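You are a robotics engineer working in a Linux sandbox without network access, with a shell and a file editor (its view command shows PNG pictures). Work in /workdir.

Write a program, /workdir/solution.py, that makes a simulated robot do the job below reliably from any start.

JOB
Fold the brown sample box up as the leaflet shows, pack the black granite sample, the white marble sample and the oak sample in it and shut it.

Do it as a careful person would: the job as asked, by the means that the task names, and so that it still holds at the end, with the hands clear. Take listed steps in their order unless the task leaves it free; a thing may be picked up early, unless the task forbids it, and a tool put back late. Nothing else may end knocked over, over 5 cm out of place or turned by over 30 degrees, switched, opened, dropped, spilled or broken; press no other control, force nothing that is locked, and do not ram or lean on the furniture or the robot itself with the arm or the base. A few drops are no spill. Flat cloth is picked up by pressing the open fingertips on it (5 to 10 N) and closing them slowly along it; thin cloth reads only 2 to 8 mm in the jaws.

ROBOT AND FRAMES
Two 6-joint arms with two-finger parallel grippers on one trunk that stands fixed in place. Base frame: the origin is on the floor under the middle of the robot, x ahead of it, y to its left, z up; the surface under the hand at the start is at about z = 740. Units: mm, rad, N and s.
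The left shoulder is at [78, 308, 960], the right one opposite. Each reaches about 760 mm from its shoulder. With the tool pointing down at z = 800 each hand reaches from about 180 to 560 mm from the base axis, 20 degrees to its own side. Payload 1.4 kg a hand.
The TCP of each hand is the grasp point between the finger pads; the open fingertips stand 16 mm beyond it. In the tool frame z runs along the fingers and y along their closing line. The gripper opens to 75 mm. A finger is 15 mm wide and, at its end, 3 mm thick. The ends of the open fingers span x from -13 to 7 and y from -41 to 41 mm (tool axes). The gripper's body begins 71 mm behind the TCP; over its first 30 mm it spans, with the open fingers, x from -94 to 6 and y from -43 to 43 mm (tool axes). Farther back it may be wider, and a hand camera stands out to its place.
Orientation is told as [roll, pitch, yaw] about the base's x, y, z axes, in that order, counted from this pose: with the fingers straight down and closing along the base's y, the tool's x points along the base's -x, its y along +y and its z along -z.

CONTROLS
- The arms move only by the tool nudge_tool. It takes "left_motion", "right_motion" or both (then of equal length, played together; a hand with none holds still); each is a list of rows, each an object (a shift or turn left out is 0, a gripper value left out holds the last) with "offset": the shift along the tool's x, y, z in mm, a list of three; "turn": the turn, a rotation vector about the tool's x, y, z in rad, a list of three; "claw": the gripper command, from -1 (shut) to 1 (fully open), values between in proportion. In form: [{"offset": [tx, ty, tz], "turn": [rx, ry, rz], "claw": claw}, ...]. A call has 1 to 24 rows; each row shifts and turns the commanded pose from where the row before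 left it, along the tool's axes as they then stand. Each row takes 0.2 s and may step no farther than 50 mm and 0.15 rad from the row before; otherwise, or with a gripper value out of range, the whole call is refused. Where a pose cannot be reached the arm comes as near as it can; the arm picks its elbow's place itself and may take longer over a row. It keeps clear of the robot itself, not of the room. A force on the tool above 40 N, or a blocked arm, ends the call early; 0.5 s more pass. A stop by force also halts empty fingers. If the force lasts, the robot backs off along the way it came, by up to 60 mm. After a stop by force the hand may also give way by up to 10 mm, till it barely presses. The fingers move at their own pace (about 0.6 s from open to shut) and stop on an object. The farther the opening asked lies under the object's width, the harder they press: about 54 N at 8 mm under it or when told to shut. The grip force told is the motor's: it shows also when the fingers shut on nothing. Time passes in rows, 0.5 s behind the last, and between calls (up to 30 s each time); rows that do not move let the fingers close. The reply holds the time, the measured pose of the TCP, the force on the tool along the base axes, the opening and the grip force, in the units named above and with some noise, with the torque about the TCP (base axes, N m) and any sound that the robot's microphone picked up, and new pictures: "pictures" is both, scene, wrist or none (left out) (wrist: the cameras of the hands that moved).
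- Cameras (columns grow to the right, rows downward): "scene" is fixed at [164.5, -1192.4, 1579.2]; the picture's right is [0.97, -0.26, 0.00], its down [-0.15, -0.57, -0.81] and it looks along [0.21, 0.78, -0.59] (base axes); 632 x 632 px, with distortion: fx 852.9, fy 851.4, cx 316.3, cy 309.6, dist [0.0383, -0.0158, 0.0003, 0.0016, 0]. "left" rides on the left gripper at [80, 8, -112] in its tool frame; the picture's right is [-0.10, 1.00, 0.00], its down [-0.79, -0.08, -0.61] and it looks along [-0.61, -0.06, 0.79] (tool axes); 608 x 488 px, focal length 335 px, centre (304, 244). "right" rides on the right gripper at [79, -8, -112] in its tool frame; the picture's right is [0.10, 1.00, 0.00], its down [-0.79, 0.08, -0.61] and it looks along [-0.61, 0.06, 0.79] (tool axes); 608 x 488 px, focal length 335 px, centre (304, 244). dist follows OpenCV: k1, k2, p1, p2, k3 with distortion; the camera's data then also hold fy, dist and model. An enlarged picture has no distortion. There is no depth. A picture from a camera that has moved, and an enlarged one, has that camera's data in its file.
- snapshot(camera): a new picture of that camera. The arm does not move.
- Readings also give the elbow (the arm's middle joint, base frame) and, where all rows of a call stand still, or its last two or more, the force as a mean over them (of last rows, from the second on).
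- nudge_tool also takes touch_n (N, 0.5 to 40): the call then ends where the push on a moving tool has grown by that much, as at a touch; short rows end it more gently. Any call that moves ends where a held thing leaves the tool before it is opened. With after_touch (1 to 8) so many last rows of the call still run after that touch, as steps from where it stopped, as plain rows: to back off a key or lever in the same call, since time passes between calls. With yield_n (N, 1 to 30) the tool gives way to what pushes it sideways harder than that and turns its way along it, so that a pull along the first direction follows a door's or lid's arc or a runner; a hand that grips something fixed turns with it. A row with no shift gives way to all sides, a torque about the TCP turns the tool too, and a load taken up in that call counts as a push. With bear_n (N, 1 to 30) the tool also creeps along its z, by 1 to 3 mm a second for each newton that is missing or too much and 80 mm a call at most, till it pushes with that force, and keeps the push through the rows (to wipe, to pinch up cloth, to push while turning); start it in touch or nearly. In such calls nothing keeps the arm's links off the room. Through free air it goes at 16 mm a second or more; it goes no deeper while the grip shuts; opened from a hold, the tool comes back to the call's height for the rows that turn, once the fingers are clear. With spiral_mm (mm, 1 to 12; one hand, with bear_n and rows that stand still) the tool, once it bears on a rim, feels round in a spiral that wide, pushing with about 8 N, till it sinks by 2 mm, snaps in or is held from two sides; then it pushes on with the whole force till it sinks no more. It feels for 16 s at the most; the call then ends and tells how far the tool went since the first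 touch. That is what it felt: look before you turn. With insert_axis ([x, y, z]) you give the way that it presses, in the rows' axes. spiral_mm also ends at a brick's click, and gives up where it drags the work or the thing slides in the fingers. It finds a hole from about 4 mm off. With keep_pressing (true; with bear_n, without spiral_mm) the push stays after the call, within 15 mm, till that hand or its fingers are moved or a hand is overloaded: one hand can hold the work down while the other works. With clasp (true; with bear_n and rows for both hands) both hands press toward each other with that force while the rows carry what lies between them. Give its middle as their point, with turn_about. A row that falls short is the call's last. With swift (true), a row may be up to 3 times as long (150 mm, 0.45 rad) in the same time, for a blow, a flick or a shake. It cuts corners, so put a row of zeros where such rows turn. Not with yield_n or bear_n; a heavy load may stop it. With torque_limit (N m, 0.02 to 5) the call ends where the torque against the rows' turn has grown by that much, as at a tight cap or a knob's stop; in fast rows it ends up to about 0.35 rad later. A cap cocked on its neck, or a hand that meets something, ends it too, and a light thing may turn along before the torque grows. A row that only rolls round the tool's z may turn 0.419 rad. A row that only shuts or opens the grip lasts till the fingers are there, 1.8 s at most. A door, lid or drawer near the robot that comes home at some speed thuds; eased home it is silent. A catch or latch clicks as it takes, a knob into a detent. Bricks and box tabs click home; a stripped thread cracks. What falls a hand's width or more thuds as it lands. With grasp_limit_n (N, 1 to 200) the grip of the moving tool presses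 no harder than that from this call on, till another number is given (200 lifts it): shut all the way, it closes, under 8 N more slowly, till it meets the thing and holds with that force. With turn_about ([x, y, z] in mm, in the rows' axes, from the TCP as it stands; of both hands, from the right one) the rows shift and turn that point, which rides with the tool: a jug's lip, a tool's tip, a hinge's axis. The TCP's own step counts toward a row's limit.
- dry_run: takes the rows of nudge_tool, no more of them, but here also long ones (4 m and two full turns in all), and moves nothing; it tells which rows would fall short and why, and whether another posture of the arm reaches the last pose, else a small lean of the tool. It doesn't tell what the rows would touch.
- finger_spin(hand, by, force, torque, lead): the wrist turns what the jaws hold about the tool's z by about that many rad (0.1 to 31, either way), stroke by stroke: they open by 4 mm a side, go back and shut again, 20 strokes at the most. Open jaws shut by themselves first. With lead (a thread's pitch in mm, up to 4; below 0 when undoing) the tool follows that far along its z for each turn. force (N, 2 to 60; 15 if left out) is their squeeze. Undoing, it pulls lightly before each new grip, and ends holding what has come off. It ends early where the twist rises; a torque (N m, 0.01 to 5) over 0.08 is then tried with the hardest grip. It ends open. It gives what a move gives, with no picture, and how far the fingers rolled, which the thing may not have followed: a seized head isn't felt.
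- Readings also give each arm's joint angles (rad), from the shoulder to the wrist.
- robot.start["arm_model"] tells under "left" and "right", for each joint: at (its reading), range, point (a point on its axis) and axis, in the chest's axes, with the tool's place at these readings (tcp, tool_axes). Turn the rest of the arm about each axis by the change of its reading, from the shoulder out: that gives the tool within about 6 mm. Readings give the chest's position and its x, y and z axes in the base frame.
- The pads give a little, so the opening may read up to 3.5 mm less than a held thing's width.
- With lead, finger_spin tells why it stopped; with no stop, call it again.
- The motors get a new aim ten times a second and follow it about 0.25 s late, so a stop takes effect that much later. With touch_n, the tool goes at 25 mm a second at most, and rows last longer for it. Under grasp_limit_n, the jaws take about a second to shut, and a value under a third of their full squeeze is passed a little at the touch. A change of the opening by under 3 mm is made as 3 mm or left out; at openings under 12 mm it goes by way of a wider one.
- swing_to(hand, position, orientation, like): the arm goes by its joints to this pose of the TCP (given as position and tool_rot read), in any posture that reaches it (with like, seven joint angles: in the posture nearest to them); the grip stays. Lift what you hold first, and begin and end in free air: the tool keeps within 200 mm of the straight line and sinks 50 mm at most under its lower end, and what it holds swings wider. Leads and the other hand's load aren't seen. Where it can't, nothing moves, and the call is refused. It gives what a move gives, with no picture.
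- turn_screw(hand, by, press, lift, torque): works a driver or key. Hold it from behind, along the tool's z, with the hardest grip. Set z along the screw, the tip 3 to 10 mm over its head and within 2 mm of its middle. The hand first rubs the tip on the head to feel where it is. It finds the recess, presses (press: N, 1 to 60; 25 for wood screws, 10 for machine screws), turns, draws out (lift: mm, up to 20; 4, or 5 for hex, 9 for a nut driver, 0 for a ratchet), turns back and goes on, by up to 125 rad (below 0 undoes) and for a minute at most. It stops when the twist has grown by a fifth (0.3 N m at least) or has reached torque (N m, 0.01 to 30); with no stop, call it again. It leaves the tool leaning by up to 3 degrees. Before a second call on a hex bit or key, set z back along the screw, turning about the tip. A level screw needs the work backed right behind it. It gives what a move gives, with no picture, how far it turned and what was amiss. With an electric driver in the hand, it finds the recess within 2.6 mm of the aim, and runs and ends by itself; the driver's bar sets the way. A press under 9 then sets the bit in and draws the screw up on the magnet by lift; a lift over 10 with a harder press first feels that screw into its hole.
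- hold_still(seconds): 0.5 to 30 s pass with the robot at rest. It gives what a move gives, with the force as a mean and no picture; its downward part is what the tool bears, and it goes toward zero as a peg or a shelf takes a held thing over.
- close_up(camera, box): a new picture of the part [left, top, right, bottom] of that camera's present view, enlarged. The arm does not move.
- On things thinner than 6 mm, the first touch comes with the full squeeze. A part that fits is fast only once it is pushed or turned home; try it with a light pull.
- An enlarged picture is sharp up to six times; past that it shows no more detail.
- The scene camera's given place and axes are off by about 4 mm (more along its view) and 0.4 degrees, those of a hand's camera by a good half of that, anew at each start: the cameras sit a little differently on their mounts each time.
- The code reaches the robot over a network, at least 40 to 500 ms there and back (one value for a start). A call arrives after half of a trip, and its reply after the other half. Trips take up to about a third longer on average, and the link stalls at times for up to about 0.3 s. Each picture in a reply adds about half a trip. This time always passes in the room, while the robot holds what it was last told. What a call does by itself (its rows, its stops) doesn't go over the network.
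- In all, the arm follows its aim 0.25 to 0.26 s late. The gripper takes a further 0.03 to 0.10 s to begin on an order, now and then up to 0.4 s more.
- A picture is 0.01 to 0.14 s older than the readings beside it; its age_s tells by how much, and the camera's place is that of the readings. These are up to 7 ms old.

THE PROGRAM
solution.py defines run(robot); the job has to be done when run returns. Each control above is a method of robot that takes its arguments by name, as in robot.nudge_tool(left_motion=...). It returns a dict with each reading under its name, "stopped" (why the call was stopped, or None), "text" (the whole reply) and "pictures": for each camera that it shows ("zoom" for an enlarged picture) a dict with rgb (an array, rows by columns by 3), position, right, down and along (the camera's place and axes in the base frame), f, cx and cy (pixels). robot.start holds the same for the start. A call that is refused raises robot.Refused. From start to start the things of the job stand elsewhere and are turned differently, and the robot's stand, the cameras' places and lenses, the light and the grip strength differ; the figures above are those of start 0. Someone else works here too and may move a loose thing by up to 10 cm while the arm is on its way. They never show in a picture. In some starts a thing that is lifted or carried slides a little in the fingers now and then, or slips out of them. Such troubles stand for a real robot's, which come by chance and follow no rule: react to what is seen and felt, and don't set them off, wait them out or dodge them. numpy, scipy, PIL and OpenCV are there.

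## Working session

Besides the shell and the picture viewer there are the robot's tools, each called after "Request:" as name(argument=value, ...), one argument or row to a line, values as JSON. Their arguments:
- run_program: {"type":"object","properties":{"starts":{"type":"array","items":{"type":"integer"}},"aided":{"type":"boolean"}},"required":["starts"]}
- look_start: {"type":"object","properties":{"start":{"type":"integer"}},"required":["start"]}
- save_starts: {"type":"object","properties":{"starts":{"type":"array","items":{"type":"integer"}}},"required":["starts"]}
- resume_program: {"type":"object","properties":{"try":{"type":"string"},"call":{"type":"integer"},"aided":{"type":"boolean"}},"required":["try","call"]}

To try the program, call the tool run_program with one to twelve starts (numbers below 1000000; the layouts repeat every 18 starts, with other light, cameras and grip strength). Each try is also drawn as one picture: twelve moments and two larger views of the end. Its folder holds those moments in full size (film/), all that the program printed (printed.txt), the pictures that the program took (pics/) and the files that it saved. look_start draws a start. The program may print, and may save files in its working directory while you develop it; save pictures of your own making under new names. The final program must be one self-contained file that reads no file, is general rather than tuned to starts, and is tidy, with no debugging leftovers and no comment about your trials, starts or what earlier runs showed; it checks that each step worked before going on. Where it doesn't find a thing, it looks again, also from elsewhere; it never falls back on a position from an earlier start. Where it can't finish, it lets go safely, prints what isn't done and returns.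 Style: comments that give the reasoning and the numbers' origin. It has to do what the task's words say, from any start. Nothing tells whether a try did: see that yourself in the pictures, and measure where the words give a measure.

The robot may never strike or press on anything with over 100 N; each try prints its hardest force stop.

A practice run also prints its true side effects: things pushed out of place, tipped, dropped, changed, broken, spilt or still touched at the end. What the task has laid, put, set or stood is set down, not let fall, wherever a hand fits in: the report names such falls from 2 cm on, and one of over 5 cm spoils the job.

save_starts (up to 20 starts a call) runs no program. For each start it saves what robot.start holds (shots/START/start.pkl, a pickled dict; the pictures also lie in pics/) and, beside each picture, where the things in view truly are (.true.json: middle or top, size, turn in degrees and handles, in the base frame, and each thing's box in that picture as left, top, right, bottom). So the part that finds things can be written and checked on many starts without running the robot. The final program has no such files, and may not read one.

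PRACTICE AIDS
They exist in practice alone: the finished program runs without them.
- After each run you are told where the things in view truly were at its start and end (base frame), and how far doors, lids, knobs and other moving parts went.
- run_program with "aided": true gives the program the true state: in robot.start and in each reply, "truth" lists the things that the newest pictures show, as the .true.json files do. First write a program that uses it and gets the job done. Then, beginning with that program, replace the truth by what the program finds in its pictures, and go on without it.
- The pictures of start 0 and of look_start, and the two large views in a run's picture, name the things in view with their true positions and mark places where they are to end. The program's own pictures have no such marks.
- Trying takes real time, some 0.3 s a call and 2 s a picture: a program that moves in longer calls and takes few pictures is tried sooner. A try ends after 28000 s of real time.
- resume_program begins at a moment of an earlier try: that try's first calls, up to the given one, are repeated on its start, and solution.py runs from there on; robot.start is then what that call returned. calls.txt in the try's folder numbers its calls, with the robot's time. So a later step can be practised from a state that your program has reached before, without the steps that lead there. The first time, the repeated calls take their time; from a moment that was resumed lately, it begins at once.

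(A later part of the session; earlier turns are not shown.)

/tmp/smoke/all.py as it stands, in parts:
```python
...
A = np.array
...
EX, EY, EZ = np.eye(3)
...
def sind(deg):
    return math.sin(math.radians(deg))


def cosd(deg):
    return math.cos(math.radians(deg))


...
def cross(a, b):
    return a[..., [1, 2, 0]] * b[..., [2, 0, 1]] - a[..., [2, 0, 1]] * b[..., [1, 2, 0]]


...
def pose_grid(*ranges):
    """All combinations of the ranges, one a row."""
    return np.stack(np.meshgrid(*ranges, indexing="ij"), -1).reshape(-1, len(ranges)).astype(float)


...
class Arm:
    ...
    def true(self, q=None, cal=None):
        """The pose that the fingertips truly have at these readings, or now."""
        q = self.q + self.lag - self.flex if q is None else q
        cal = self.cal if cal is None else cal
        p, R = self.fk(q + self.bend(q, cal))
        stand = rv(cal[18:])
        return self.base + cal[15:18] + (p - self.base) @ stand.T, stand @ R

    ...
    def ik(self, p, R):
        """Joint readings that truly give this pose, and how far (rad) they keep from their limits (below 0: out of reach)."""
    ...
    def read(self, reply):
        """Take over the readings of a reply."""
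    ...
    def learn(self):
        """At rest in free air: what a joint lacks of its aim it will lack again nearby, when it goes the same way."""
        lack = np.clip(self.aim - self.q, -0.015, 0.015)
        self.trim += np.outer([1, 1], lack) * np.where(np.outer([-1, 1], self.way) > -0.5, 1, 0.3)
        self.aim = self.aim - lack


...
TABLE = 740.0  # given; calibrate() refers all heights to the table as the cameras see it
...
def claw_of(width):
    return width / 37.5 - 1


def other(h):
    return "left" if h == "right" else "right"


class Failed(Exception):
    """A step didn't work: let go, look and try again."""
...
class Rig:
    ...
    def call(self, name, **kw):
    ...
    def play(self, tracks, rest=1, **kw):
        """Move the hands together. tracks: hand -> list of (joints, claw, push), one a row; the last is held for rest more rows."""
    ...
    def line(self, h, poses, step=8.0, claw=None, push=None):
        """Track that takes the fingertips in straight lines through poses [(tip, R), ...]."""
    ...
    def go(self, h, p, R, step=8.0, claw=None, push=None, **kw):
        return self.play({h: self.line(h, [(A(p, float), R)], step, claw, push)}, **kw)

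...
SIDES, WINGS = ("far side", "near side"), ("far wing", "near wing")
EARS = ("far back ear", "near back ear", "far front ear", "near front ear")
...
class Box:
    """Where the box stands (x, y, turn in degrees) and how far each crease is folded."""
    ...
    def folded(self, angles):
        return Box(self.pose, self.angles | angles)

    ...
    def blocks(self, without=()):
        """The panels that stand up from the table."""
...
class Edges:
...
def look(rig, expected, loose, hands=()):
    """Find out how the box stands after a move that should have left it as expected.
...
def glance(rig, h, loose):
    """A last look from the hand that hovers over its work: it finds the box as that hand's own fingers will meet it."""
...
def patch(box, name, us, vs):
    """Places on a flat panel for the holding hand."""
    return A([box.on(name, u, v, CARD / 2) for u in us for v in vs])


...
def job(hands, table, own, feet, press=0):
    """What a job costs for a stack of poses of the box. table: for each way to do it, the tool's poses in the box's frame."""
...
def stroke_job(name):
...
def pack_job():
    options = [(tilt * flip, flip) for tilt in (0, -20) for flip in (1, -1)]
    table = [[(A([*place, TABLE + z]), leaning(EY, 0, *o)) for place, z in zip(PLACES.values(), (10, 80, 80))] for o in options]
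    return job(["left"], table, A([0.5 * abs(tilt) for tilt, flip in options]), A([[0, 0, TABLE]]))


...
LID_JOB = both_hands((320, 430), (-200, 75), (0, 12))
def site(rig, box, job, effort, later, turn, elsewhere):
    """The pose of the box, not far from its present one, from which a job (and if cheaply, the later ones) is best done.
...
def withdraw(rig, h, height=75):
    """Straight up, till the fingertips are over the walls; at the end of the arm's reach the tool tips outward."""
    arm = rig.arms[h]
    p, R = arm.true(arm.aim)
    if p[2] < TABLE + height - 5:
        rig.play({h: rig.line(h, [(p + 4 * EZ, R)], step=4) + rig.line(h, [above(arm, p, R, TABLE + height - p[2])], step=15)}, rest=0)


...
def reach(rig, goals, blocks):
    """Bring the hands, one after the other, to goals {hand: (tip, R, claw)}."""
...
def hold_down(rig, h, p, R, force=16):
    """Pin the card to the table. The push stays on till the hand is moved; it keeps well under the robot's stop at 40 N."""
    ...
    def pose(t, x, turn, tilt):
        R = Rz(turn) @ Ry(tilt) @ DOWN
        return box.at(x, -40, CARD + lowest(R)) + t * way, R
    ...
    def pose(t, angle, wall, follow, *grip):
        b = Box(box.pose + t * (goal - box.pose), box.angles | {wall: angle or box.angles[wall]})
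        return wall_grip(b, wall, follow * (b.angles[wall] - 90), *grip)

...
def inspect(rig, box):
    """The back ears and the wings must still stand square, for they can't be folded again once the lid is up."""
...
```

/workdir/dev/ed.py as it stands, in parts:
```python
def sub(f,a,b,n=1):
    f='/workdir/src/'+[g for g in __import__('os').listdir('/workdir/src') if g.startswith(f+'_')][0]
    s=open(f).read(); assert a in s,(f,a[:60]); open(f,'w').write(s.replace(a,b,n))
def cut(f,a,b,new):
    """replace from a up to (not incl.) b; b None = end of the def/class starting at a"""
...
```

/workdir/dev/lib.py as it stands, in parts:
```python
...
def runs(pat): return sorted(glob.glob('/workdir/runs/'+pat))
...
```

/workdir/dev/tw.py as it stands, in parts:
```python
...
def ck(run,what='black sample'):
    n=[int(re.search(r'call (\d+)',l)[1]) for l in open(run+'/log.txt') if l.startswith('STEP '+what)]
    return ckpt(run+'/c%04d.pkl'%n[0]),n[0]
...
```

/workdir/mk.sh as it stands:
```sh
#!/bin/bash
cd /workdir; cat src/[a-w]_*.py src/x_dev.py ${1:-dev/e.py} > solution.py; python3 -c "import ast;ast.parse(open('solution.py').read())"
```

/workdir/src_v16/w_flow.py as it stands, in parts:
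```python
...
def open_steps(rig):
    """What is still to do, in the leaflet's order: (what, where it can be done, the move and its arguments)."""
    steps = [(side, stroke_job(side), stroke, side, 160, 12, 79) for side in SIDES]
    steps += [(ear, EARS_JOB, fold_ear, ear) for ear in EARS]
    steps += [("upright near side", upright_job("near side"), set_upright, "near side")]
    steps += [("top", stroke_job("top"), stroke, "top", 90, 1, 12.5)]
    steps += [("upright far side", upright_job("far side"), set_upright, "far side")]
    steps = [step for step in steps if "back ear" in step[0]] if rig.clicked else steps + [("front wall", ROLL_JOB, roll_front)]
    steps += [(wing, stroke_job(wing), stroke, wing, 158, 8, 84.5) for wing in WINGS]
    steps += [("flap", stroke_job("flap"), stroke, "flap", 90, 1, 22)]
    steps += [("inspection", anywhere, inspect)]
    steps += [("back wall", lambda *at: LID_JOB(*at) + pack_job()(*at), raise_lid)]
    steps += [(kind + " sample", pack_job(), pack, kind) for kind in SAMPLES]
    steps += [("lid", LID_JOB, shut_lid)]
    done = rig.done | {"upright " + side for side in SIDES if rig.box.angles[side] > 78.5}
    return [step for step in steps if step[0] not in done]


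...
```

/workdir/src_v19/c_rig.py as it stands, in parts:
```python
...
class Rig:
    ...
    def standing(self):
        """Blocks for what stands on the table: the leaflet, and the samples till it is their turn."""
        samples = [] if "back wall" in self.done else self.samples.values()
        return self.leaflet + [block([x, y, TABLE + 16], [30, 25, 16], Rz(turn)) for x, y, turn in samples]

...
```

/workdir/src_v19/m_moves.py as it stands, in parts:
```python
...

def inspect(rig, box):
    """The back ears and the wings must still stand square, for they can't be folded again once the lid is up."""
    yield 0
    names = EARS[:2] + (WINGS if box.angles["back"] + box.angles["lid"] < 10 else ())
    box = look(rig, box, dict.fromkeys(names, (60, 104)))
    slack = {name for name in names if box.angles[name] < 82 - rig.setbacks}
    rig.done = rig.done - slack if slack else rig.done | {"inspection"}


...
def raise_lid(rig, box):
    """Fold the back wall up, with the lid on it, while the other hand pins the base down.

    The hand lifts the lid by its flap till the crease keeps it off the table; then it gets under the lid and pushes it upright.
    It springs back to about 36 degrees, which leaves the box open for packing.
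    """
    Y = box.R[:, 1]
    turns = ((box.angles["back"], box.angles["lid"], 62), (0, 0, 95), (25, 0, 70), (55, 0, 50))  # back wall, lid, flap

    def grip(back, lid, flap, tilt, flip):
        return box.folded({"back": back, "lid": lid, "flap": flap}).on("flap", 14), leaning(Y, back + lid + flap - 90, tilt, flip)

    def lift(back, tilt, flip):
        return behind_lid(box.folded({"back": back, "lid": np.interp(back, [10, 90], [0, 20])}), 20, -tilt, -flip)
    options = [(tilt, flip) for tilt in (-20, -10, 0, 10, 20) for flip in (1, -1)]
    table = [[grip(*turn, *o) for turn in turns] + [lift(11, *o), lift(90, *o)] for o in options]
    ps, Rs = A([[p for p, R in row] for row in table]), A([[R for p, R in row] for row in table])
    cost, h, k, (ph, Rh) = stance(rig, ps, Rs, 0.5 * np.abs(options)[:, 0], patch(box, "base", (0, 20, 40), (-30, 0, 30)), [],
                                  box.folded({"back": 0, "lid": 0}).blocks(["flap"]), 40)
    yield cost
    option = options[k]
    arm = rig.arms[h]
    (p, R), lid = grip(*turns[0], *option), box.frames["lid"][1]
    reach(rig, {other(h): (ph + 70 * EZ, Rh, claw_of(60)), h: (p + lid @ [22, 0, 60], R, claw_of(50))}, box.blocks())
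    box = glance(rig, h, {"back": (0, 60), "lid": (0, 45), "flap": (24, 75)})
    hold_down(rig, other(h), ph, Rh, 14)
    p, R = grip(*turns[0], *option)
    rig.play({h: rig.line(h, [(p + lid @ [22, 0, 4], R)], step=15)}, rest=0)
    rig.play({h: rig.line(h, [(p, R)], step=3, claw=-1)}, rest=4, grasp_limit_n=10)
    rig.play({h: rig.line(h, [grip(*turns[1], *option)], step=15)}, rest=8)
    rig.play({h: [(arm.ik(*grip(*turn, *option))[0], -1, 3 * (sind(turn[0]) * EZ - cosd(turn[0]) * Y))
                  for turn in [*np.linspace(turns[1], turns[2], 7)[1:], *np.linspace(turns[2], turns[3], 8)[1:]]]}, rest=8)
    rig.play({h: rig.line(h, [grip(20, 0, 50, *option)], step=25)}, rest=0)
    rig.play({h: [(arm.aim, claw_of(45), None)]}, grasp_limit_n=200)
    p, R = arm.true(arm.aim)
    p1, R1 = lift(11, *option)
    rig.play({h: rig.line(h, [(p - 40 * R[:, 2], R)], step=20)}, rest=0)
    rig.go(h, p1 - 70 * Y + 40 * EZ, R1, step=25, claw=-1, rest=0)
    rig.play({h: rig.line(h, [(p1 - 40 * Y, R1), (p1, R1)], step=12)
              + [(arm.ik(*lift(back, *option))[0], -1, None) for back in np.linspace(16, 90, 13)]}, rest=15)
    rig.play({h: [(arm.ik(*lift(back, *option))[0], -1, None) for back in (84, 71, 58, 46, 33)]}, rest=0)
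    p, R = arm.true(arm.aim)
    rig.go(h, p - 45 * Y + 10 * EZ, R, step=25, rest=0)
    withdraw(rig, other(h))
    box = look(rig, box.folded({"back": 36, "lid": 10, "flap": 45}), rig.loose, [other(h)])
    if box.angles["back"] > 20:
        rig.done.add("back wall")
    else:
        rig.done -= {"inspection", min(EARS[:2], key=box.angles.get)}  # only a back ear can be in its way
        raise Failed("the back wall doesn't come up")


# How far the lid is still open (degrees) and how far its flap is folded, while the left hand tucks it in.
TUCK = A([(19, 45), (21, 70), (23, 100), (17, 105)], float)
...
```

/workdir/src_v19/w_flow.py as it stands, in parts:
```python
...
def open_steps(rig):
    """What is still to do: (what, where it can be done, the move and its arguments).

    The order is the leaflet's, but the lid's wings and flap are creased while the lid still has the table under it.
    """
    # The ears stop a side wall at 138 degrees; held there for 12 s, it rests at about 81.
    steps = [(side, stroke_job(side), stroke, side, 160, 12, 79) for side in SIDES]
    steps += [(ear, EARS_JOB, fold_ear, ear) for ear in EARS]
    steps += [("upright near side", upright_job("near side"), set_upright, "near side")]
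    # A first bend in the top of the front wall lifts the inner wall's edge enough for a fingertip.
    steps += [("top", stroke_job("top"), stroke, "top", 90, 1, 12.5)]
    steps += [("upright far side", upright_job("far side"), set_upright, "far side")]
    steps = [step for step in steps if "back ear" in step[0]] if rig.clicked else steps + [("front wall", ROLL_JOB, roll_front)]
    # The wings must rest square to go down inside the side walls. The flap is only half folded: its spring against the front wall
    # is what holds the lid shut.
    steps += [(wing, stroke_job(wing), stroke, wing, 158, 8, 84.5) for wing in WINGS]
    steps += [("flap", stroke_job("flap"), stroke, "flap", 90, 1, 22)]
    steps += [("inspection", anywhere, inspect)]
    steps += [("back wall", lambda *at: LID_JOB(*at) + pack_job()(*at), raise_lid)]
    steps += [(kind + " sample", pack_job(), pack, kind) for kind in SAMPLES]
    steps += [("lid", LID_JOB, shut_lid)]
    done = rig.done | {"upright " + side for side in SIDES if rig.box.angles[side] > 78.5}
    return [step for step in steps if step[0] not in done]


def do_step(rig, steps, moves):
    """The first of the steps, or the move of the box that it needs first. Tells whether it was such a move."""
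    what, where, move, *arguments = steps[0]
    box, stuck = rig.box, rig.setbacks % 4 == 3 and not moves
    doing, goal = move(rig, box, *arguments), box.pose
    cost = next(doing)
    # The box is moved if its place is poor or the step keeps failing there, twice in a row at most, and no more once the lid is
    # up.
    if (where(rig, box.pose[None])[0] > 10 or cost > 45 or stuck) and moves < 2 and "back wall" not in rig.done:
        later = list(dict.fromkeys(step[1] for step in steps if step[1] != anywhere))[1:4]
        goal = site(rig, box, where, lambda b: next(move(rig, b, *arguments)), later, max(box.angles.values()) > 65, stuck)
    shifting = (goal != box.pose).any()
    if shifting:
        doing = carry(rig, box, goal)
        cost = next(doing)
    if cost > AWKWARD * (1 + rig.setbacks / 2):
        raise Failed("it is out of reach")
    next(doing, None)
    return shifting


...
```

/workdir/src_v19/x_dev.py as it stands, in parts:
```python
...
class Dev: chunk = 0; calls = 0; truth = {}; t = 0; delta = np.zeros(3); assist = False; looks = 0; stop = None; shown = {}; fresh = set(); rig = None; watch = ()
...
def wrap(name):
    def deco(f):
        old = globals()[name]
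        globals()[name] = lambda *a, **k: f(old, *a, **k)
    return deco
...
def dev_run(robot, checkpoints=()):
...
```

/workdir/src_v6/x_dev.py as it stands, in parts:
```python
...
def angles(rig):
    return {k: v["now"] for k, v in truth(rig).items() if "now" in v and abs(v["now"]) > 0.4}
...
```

```bash
cd /workdir && cat > /tmp/ed1.py <<'E'
exec(open('/workdir/dev/ed.py').read())
cut('m','def inspect(rig, box):',None,'''def inspect(rig, box):
    """The back ears must still stand square, or the back wall will jam on them."""
    yield 0
    box = look(rig, box, dict.fromkeys(EARS[:2], (60, 104)))
    slack = {name for name in EARS[:2] if box.angles[name] < 82 - rig.setbacks}
    rig.done = rig.done - slack if slack else rig.done | {"inspection"}
''')
sub('m','''    turns = ((box.angles["back"], box.angles["lid"], 62), (0, 0, 95), (25, 0, 70), (55, 0, 50))  # back wall, lid, flap''',
'''    turns = ((box.angles["back"], box.angles["lid"], 54), (25, 0, 42), (55, 0, 25))  # back wall, lid, flap''')
sub('m','''"lid": (0, 45), "flap": (24, 75)})''','''"lid": (0, 45), "flap": (6, 51)})''')
sub('m','''    rig.play({h: rig.line(h, [grip(*turns[1], *option)], step=15)}, rest=8)
''','')
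sub('m','''step=3, claw=-1)}, rest=4, grasp_limit_n=10)''','''step=3, claw=-1)}, rest=8, grasp_limit_n=10)''')
sub('m','''[*np.linspace(turns[1], turns[2], 7)[1:], *np.linspace(turns[2], turns[3], 8)[1:]]''','''[*np.linspace(*turns[:2], 7)[1:], *np.linspace(*turns[1:], 8)[1:]]''')
sub('m','grip(20, 0, 50, *option)','grip(20, 0, 35, *option)')
sub('m','''box.folded({"back": 36, "lid": 10, "flap": 45})''','''box.folded({"back": 38, "lid": 3, "flap": 25})''')
sub('m','''# How far the lid is still open (degrees)''','''# Ways to pinch a wing or the flap: the fingers' straight edge toward the crease (1) or away from it (-1), the tool's slant from
# the crease, and how far the panel is then folded. A wing goes only as far as the hand, with that slant, keeps off the lid.
WING_PINCHES = [(1, -8, 94), (1, 0, 110), (1, 10, 125), (1, 20, 152), (1, 30, 152), (1, 45, 152), (-1, 45, 110), (-1, 65, 152),
                (-1, 80, 152)]
FLAP_PINCHES = [(flip, slant, 95) for flip in (1, -1) for slant in (70, 90, 110)]


def pinch(box, name, back, angle, flip, slant):
    """Jaws on the middle of the flap, or on a wing's upper corner: 21 mm from the crease, a finger fits between wing and lid."""
    o, Rp = box.folded({"back": back, name: angle}).frames[name]
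    out, along = Rp[:, 0], Rp[:, 1] * (-1 if name == "far wing" else 1)
    z, x = -cosd(slant) * along - sind(slant) * out, flip * (sind(slant) * along - cosd(slant) * out)
    return o + (14 * out if name == "flap" else 21 * out + 43 * along - 6.4 * flip * x), np.c_[x, cross(z, x), z]


def twists(box, name):
    """The ways to fold a wing or the flap, with their costs: the pinch, and the folds of back wall and panel at first and at last.

    The wrist can't always line up with the panel as it lies. Then the closing jaws fold it, and lift the lid, to meet them.
    """
    back, rest, ways, costs = box.angles["back"], box.angles[name], [], []
    for flip, slant, top in FLAP_PINCHES if name == "flap" else WING_PINCHES:
        short = 0 if name == "flap" else (152 - top) * (0.25 if rest < 30 else 2)
        for lead, lift, rise in pose_grid((0, 17, 34), (0, 12, 24), (0, 16, 32)):
            ways.append(((flip, slant), A([back + lift, rest + lead]), A([back + rise, top])))
            costs.append(short + max(0, math.hypot(lead, lift) - 20) + 0.15 * lift + 0.1 * rise)
    return ways, A(costs)


def twist_job(box, name):
    def cost(rig, poses):
        model = Box([0, 0, 0], {"back": 40, name: box.angles[name]})
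        ways, own = twists(model, name)
        table = [[pinch(model, name, *turn, *grip) for turn in turns] for grip, *turns in ways[::2]]
        return np.maximum(0, job(["right"], table, own[::2], pose_grid((-65, 65), (-80, 80), [TABLE]))(rig, poses) - 15)
    return cost


def twist(rig, box, name, what, enough):
    """Pinch a wing or the flap of the raised lid and turn it about its crease, while the other hand pins the base down.

    A mere push would swing the lid instead, which takes only a fifth of the force.
    """
    ways, own = twists(box, name)

    def astray(angle, R, off):
        """The open jaws round the panel as it rests at this angle, or so far off it."""
        return pinch(box, name, box.angles["back"], angle, *grip)[0] - off * R[:, 2], R
    table = []
    for grip, first, last in ways:
        row = [pinch(box, name, *turn, *grip) for turn in np.linspace(first, last, 3)]
        table.append(row + [astray(box.angles[name], row[0][1], off) for off in (0, 40)])
    ps, Rs = A([[p for p, R in row] for row in table]), A([[R for p, R in row] for row in table])
    cost, h, k, (ph, Rh) = stance(rig, ps, Rs, own, patch(box, "base", (0, 20, 40), (-30, 0, 30)), [],
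                                  box.blocks(["lid", "flap", *WINGS]), 30)
    yield cost - 15
    arm, (grip, first, last) = rig.arms[h], ways[k]
    R, rest = pinch(box, name, *first, *grip)[1], 0.63 * (last[1] - 12.5)
    log("    twist", name, h, grip, first, last)
    reach(rig, {other(h): (ph + 70 * EZ, Rh, claw_of(60)), h: (*astray(box.angles[name], R, 40), claw_of(56))}, box.blocks())
    box = glance(rig, h, {"back": (24, 54), "flap": (0, 60), name: (0, 105)})
    hold_down(rig, other(h), ph, Rh, 14)
    arm.learn()
    rig.go(h, *astray(box.angles[name], R, 0))
    turns = np.linspace((box.angles["back"], box.angles[name]), first, 7)[1:]
    rig.play({h: [(arm.ik(pinch(box, name, *turn, *grip)[0], R)[0], claw_of(width), None)
                  for turn, width in zip(turns, np.linspace(44, 12, 6))]})
    rig.play({h: [(arm.aim, -1, None)]}, rest=3, grasp_limit_n=25)
    if not 1.2 < arm.width < 8:
        raise Failed("the %s isn't in the jaws" % name)
    turns = np.linspace(first, last, 2 + int(max(0, last[1] - first[1]) / 7))
    rig.play({h: [(arm.ik(*pinch(box, name, *turn, *grip))[0], -1, None) for turn in turns]})
    rig.call("hold_still", seconds=12 if rest > 80 else 3)
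    turns = turns[turns[:, 1] > rest][::-1]
    rig.play({h: [(arm.ik(*pinch(box, name, *turn, *grip))[0], -1, None) for turn in turns]}, rest=0)
    R = arm.true(arm.aim)[1]
    rig.play({h: [(arm.aim, claw_of(40), None)] * 2 + rig.line(h, [astray(rest, R, 0), astray(rest, R, 45)], 12, claw_of(40))},
             grasp_limit_n=200)
    withdraw(rig, other(h))
    if look(rig, box.folded({name: rest}), rig.loose, [other(h)]).angles[name] > enough - rig.setbacks:
        rig.done.add(what)


# How far the lid is still open (degrees)''')
cut('w','    # The wings must rest square','    steps += [(kind + " sample"','''    # A slight bend in the flap gives a hold on the lid.
    steps += [("flap", stroke_job("flap"), stroke, "flap", 90, 1, 22), ("inspection", anywhere, inspect), ("back wall", LID_JOB, raise_lid)]
    # The wings must rest square to go down inside the side walls. The flap is only half folded: its spring against the front wall
    # is what holds the lid shut.
    steps += [(wing, twist_job(rig.box, wing), twist, wing, wing, 85) for wing in WINGS]
    steps += [("flap in", lambda *at: LID_JOB(*at) + pack_job()(*at), twist, "flap", "flap in", 35)]
''')
sub('w','''    """What is still to do: (what, where it can be done, the move and its arguments).

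    The order is the leaflet's, but the lid's wings and flap are creased while the lid still has the table under it.
    """''','''    """What is still to do, in the leaflet's order: (what, where it can be done, the move and its arguments)."""''')
sub('w','''and moves < 2 and "back wall" not in rig.done:''','''and moves < 2 and "flap in" not in rig.done:''')
sub('w','''and no more once the lid is
    # up.''','''and no more once the packing
    # begins.''')
sub('c','''[] if "back wall" in self.done''','''[] if "flap in" in self.done''')
E
python3 /tmp/ed1.py; cat > dev/tw3.py <<'E'
__name__='x'
exec(open('/workdir/dev/tw.py').read())
def log(*a): print(*a)
_st=stance
def stance(*a,**k):
    r=_st(*a,**k); global K; K=r; return r
for run in runs(sys.argv[1]):
    try: rig,n=ck(run)
    except Exception: continue
    rig.done-={'flap in'}; rig.setbacks=0
    box=rig.box.folded({'far wing':0,'near wing':0,'flap':28}); print(run[-3:],box.pose)
    for name in (*WINGS,'flap'):
        for _ in range(3):
            rig.box=box; t=time.time()
            where=twist_job(box,name) if name!='flap' else (lambda *at: LID_JOB(*at) + pack_job()(*at))
            c=next(twist(rig,box,name,name,0)); w=where(rig,box.pose[None])[0]; s='   %-9s w%3.0f c%3.0f t%.1f'%(name,w,c,time.time()-t)
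            if w>10 or c>45:
                later=[twist_job(box,'near wing')]*(name=='far wing')+[LID_JOB,pack_job()]
                box=Box(site(rig,box,where,lambda b:next(twist(rig,b,name,name,0)),later,True,False),box.angles)
                c=next(twist(rig,box,name,name,0)); s+=' -> %s w%3.0f c%3.0f t%.1f'%(box.pose,where(rig,box.pose[None])[0],c,time.time()-t)
            way=twists(box,name)[0][K[2]]; print(s,K[1],*way,flush=True)
            box=box.folded({name:0.63*(way[2][1]-12.5)})
            if box.angles[name]>85 or name=='flap': break
E
timeout 560 python3 dev/tw3.py '080_*'
```

```text
108 [368.6 -71.    0.1]
   far wing  w  1 c  1 t1.2 right (1, -8) [39.  0.] [55. 94.]
   far wing  w  1 c 70 t0.8 -> [ 368.6 -191.     0.1] w  0 c 23 t13.3 right (-1, 65) [39.  85.3] [ 39. 152.]
   near wing w  0 c 16 t1.0 right (-1, 45) [39. 17.] [ 39. 110.]
   near wing w 27 c 51 t0.6 -> [358.6 -81.    2.6] w  0 c-11 t6.4 right (1, 20) [51.  78.4] [ 55. 152.]
   flap      w 17 c  3 t0.8 -> [358.6 -81.    2.6] w 17 c  3 t2.8 right (-1, 90) [39. 28.] [39. 95.]
109 [335.6 -16.4   7.8]
   far wing  w  0 c  1 t1.1 right (1, -8) [35.5  0. ] [51.5 94. ]
   far wing  w  1 c 50 t0.9 -> [325.6  23.6   0.3] w  0 c  3 t9.5 right (1, 20) [35.5 68.3] [ 67.5 152. ]
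   near wing w  0 c 55 t0.7 -> [325.6  43.6   2.8] w  0 c 26 t10.0 right (1, 10) [59.5 34. ] [ 35.5 125. ]
   near wing w  0 c-15 t0.7 right (1, 30) [35.5 70.9] [ 35.5 152. ]
   flap      w  0 c  3 t0.8 right (-1, 110) [35.5 45. ] [35.5 95. ]
111 [323.9 -31.8  10.4]
   far wing  w  1 c  3 t0.9 right (1, -8) [51.6  0. ] [55.6 94. ]
   far wing  w  1 c 77 t1.0 -> [323.9  38.2   0.4] w  0 c  4 t10.6 right (1, 20) [39.6 68.3] [ 71.6 152. ]
   near wing w  0 c 21 t0.8 right (1, 20) [63.6 17. ] [ 39.6 152. ]
   flap      w  0 c 26 t1.0 right (-1, 110) [39.6 45. ] [39.6 95. ]
112 [361.5   6.6   0.9]
   far wing  w  0 c -1 t1.1 right (1, 0) [48.6  0. ] [ 52.6 110. ]
   far wing  w  1 c 10 t0.9 right (-1, 65) [36.6 95.4] [ 36.6 152. ]
   near wing w  3 c 10 t0.8 right (1, 20) [60.6 34. ] [ 36.6 152. ]
   flap      w  0 c  6 t0.9 right (-1, 110) [36.6 45. ] [36.6 95. ]
114 [ 355.1 -103.5   -1.1]
   far wing  w 25 c  1 t1.4 -> [ 395.1 -103.5   -1.1] w  3 c 10 t8.8 right (1, -8) [49.5  0. ] [53.5 94. ]
   far wing  w  1 c 84 t0.7 -> [ 395.1 -133.5  -23.6] w  0 c 10 t16.8 right (1, 45) [37.5 85.3] [ 53.5 152. ]
   near wing w  0 c148 t0.8 -> [ 405.1 -103.5    3.9] w  0 c 25 t8.6 right (-1, 45) [61.5 34. ] [ 37.5 110. ]
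   near wing w 25 c 25 t0.7 -> [ 395.1 -113.5   -1.1] w  0 c -6 t6.3 right (1, 20) [49.5 78.4] [ 53.5 152. ]
   flap      w506 c  0 t0.8 -> [ 355.1 -103.5   -3.6] w 39 c  8 t2.7 right (-1, 90) [37.5 28. ] [37.5 95. ]
115 [ 301.3 -110.1   -0.4]
   far wing  w  0 c  1 t1.0 right (1, -8) [38.2  0. ] [54.2 94. ]
   far wing  w  1 c 21 t0.7 right (-1, 65) [38.2 85.3] [ 38.2 152. ]
   near wing w485 c486 t1.0 -> [ 321.3 -150.1    9.6] w  0 c  5 t7.7 right (-1, 45) [38.2 17. ] [ 38.2 110. ]
   near wing w  1 c 25 t1.1 right (1, 20) [50.2 95.4] [ 54.2 152. ]
   flap      w505 c -4 t0.7 -> [ 311.3 -120.1    7.1] w 33 c -3 t3.1 right (-1, 90) [38.2 28. ] [38.2 95. ]
116 [347.  -78.1   0.5]
   far wing  w  5 c 16 t1.1 right (1, -8) [60.9 17. ] [52.9 94. ]
   far wing  w  1 c 10 t0.8 right (-1, 65) [36.9 85.3] [ 36.9 152. ]
   near wing w485 c375 t1.0 -> [267.  -98.1  30.5] w  0 c  4 t6.4 right (-1, 45) [36.9 17. ] [ 36.9 110. ]
   near wing w 38 c 64 t0.8 -> [327.  -78.1  10.5] w  0 c  8 t6.8 right (1, 20) [60.9 78.4] [ 52.9 152. ]
   flap      w 10 c -5 t0.8 right (-1, 90) [36.9 45. ] [36.9 95. ]
117 [357.8 -41.8   1.6]
   far wing  w  5 c  8 t1.1 right (1, -8) [62.5  0. ] [38.5 94. ]
   far wing  w  1 c 60 t0.7 -> [317.8 -41.8  -5.9] w  0 c  8 t11.7 right (1, 30) [38.5 68.3] [ 70.5 152. ]
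   near wing w  0 c182 t0.7 -> [337.8 -31.8  -0.9] w  0 c 10 t9.6 right (1, 20) [62.5 34. ] [ 38.5 152. ]
   flap      w 10 c 21 t1.0 -> [327.8 -31.8   4.1] w  2 c 23 t3.8 right (-1, 90) [38.5 28. ] [38.5 95. ]
119 [319.7 -35.9   6.5]
   far wing  w 12 c  1 t0.9 -> [329.7 -15.9   1.5] w  0 c -1 t8.4 right (1, 0) [47.4  0. ] [ 51.4 110. ]
   far wing  w  0 c 16 t1.0 right (-1, 65) [35.4 95.4] [ 35.4 152. ]
   near wing w  0 c 37 t0.9 right (1, 30) [59.4 34. ] [ 35.4 152. ]
   flap      w  0 c 28 t1.0 right (-1, 110) [35.4 45. ] [35.4 95. ]
123 [319.7 -46.   11. ]
   far wing  w  1 c  3 t0.9 right (1, -8) [48.6  0. ] [52.6 94. ]
   far wing  w  0 c 23 t0.8 right (-1, 65) [36.6 85.3] [ 36.6 152. ]
   near wing w402 c525 t0.9 -> [349.7  -6.   11. ] w  0 c 13 t10.1 right (-1, 45) [48.6 34. ] [ 36.6 110. ]
   near wing w  0 c -9 t0.7 right (1, 20) [36.6 78.4] [ 52.6 152. ]
   flap      w  0 c  1 t0.8 right (-1, 90) [36.6 28. ] [36.6 95. ]
124 [337.4 -49.9   7.7]
   far wing  w  1 c  3 t0.8 right (1, -8) [49.6  0. ] [53.6 94. ]
   far wing  w  1 c 71 t0.8 -> [327.4   0.1   0.2] w  1 c 16 t10.7 right (1, 30) [37.6 85.3] [ 69.6 152. ]
   near wing w  0 c 16 t0.7 right (1, 20) [61.6 34. ] [ 37.6 152. ]
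   flap      w  0 c 25 t1.0 right (-1, 110) [37.6 45. ] [37.6 95. ]
125 [404.4  50.4   1.7]
   far wing  w  0 c -0 t0.8 right (1, -8) [37.6  0. ] [37.6 94. ]
   far wing  w 43 c 55 t0.7 -> [394.4  50.4  -3.3] w  1 c 18 t7.3 right (1, 30) [37.6 85.3] [ 69.6 152. ]
   near wing w  0 c  3 t0.7 right (1, 20) [49.6 34. ] [ 37.6 152. ]
   flap      w 10 c 37 t0.6 right (-1, 110) [37.6 45. ] [37.6 95. ]
```

```bash
cd /workdir && grep -m1 "STEP far wing" runs/080_*/log.txt; cat > dev/e_tw.py <<'E'


@wrap("twist")
def _(old, *a):
    g = old(*a)
    yield next(g)
    Dev.chunk = CHUNK
    try: next(g, None)
    finally: Dev.chunk = 0
CHUNK = 4
def run(robot):
    Dev.stop = lambda what: "sample" in what or Dev.rig.setbacks > 1
    dev_run(robot, CK)
E
N=$(grep -m1 "STEP far wing" runs/080_start112/log.txt | grep -o 'call [0-9]*' | cut -d' ' -f2); echo "CK=[('080_start112',$N)]" >> dev/e_tw.py; ./mk.sh dev/e_tw.py; echo $N
```

```text
runs/080_start108/log.txt:STEP far wing call 486 t907 
runs/080_start109/log.txt:STEP far wing call 374 t717 
runs/080_start111/log.txt:STEP far wing call 394 t723 
runs/080_start112/log.txt:STEP far wing call 403 t730 
runs/080_start114/log.txt:STEP far wing call 508 t945 
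runs/080_start115/log.txt:STEP far wing call 530 t990 
runs/080_start116/log.txt:STEP far wing call 524 t985 
runs/080_start117/log.txt:STEP far wing call 422 t854 
runs/080_start119/log.txt:STEP far wing call 357 t705 
runs/080_start123/log.txt:STEP far wing call 365 t716 
runs/080_start124/log.txt:STEP far wing call 412 t731 
runs/080_start125/log.txt:STEP far wing call 426 t885 
403
```

Request:
resume_program(
  try="080_start112",
  call=403,
  aided=true,
)

```text
start 112: the program ran to its end; ended at 1225 s after 306 calls; force stops 0; side effects: none; picture: runs/084_start112/film.png
truly, at the start (base frame, mm): brown sample box middle [430.0, -36.0, 741.0], turned 163.0 degrees; black granite sample middle [463.0, 298.0, 762.0], turned -109.0 degrees; brown sample box inside top [429.0, -37.0, 743.0], turned 163.0 degrees; white marble sample middle [541.0, 266.0, 762.0], turned -116.0 degrees; oak sample middle [620.0, 235.0, 762.0], turned -110.0 degrees; brown sample box right back ear middle [289.0, -103.0, 741.0], turned to 0.0 degrees (shut 90.0, open 0.0); brown sample box right side middle [320.0, -2.0, 741.0], turned to 0.0 degrees (shut 90.0, open 0.0); brown sample box back wall middle [399.0, -137.0, 741.0], turned to -0.0 degrees (shut 90.0, open 0.0); brown sample box right lid wing middle [269.0, -205.0, 741.0], turned to 0.0 degrees (shut 90.0, open 0.0); brown sample box lid middle [370.0, -232.0, 741.0], turned to 0.0 degrees (shut 90.0, open 0.0); sample board middle [541.0, 266.0, 746.0], turned -112.0 degrees; brown sample box right front ear middle [351.0, 100.0, 741.0], turned to -0.0 degrees (shut 90.0, open 0.0); brown sample box front wall middle [460.0, 65.0, 741.0], turned to -0.0 degrees (shut 90.0, open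 0.0); brown sample box left back ear middle [509.0, -169.0, 741.0], turned to 0.0 degrees (shut 90.0, open 0.0); brown sample box inner wall middle [476.0, 116.0, 741.0], turned to 0.0 degrees (shut 90.0, open 0.0); brown sample box left side middle [540.0, -69.0, 741.0], turned to 0.0 degrees (shut 90.0, open 0.0)
truly, at the end (base frame, mm): brown sample box middle [332.0, -3.0, 741.0], turned -180.0 degrees; black granite sample middle [463.0, 298.0, 762.0], turned -109.0 degrees; brown sample box inside top [332.0, -5.0, 743.0], turned -180.0 degrees; white marble sample middle [541.0, 266.0, 762.0], turned -116.0 degrees; oak sample middle [620.0, 235.0, 762.0], turned -110.0 degrees; brown sample box lid flap middle [334.0, -229.0, 896.0], turned to 53.5 degrees (shut 90.0, open 0.0); brown sample box right lid wing middle [246.0, -166.0, 840.0], turned to 89.0 degrees (shut 90.0, open 0.0); brown sample box lid middle [334.0, -176.0, 824.0], turned to 4.2 degrees (shut 90.0, open 0.0); brown sample box left lid wing middle [421.0, -165.0, 840.0], turned to 88.1 degrees (shut 90.0, open 0.0); brown sample box wall top middle [332.0, 76.0, 789.0], turned to 89.7 degrees (shut 90.0, open 0.0); brown sample box right back ear middle [267.0, -79.0, 765.0], turned to 95.8 degrees (shut 90.0, open 0.0); brown sample box back wall middle [333.0, -103.0, 757.0], turned to 39.6 degrees (shut 90.0, open 0.0); brown sample box inner wall middle [332.0, 72.0, 765.0], turned to 89.4 degrees (shut 90.0, open 0.0); brown sample box right side middle [240.0, -3.0, 765.0], turned to 89.2 degrees (shut 90.0, open 0.0); brown sample box front wall middle [332.0, 79.0, 765.0], turned to 89.4 degrees (shut 90.0, open 0.0); brown sample box left back ear middle [398.0, -81.0, 765.0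], turned to 89.2 degrees (shut 90.0, open 0.0)
truly, parts that move: brown sample box right back ear turns from 90 (shut) to 0 (open) degrees: 0 at the start, -9.5 to 171.5 on the way, 95.8 at the end; brown sample box right side turns from 90 (shut) to 0 (open) degrees: 0 at the start, 0 to 139 on the way, 89.2 at the end; brown sample box back wall turns from 90 (shut) to 0 (open) degrees: -0 at the start, -0.7 to 90.6 on the way, 39.6 at the end; brown sample box right lid wing turns from 90 (shut) to 0 (open) degrees: 0 at the start, 0 to 149 on the way, 89 at the end; brown sample box lid turns from 90 (shut) to 0 (open) degrees: 0 at the start, -0.3 to 16.7 on the way, 4.2 at the end; brown sample box right front ear turns from 90 (shut) to 0 (open) degrees: -0 at the start, -9.5 to 161 on the way, 89.6 at the end; brown sample box front wall turns from 90 (shut) to 0 (open) degrees: -0 at the start, -0.1 to 90.7 on the way, 89.4 at the end; brown sample box left back ear turns from 90 (shut) to 0 (open) degrees: 0 at the start, -14.1 to 151.8 on the way, 89.2 at the end
stopped
```

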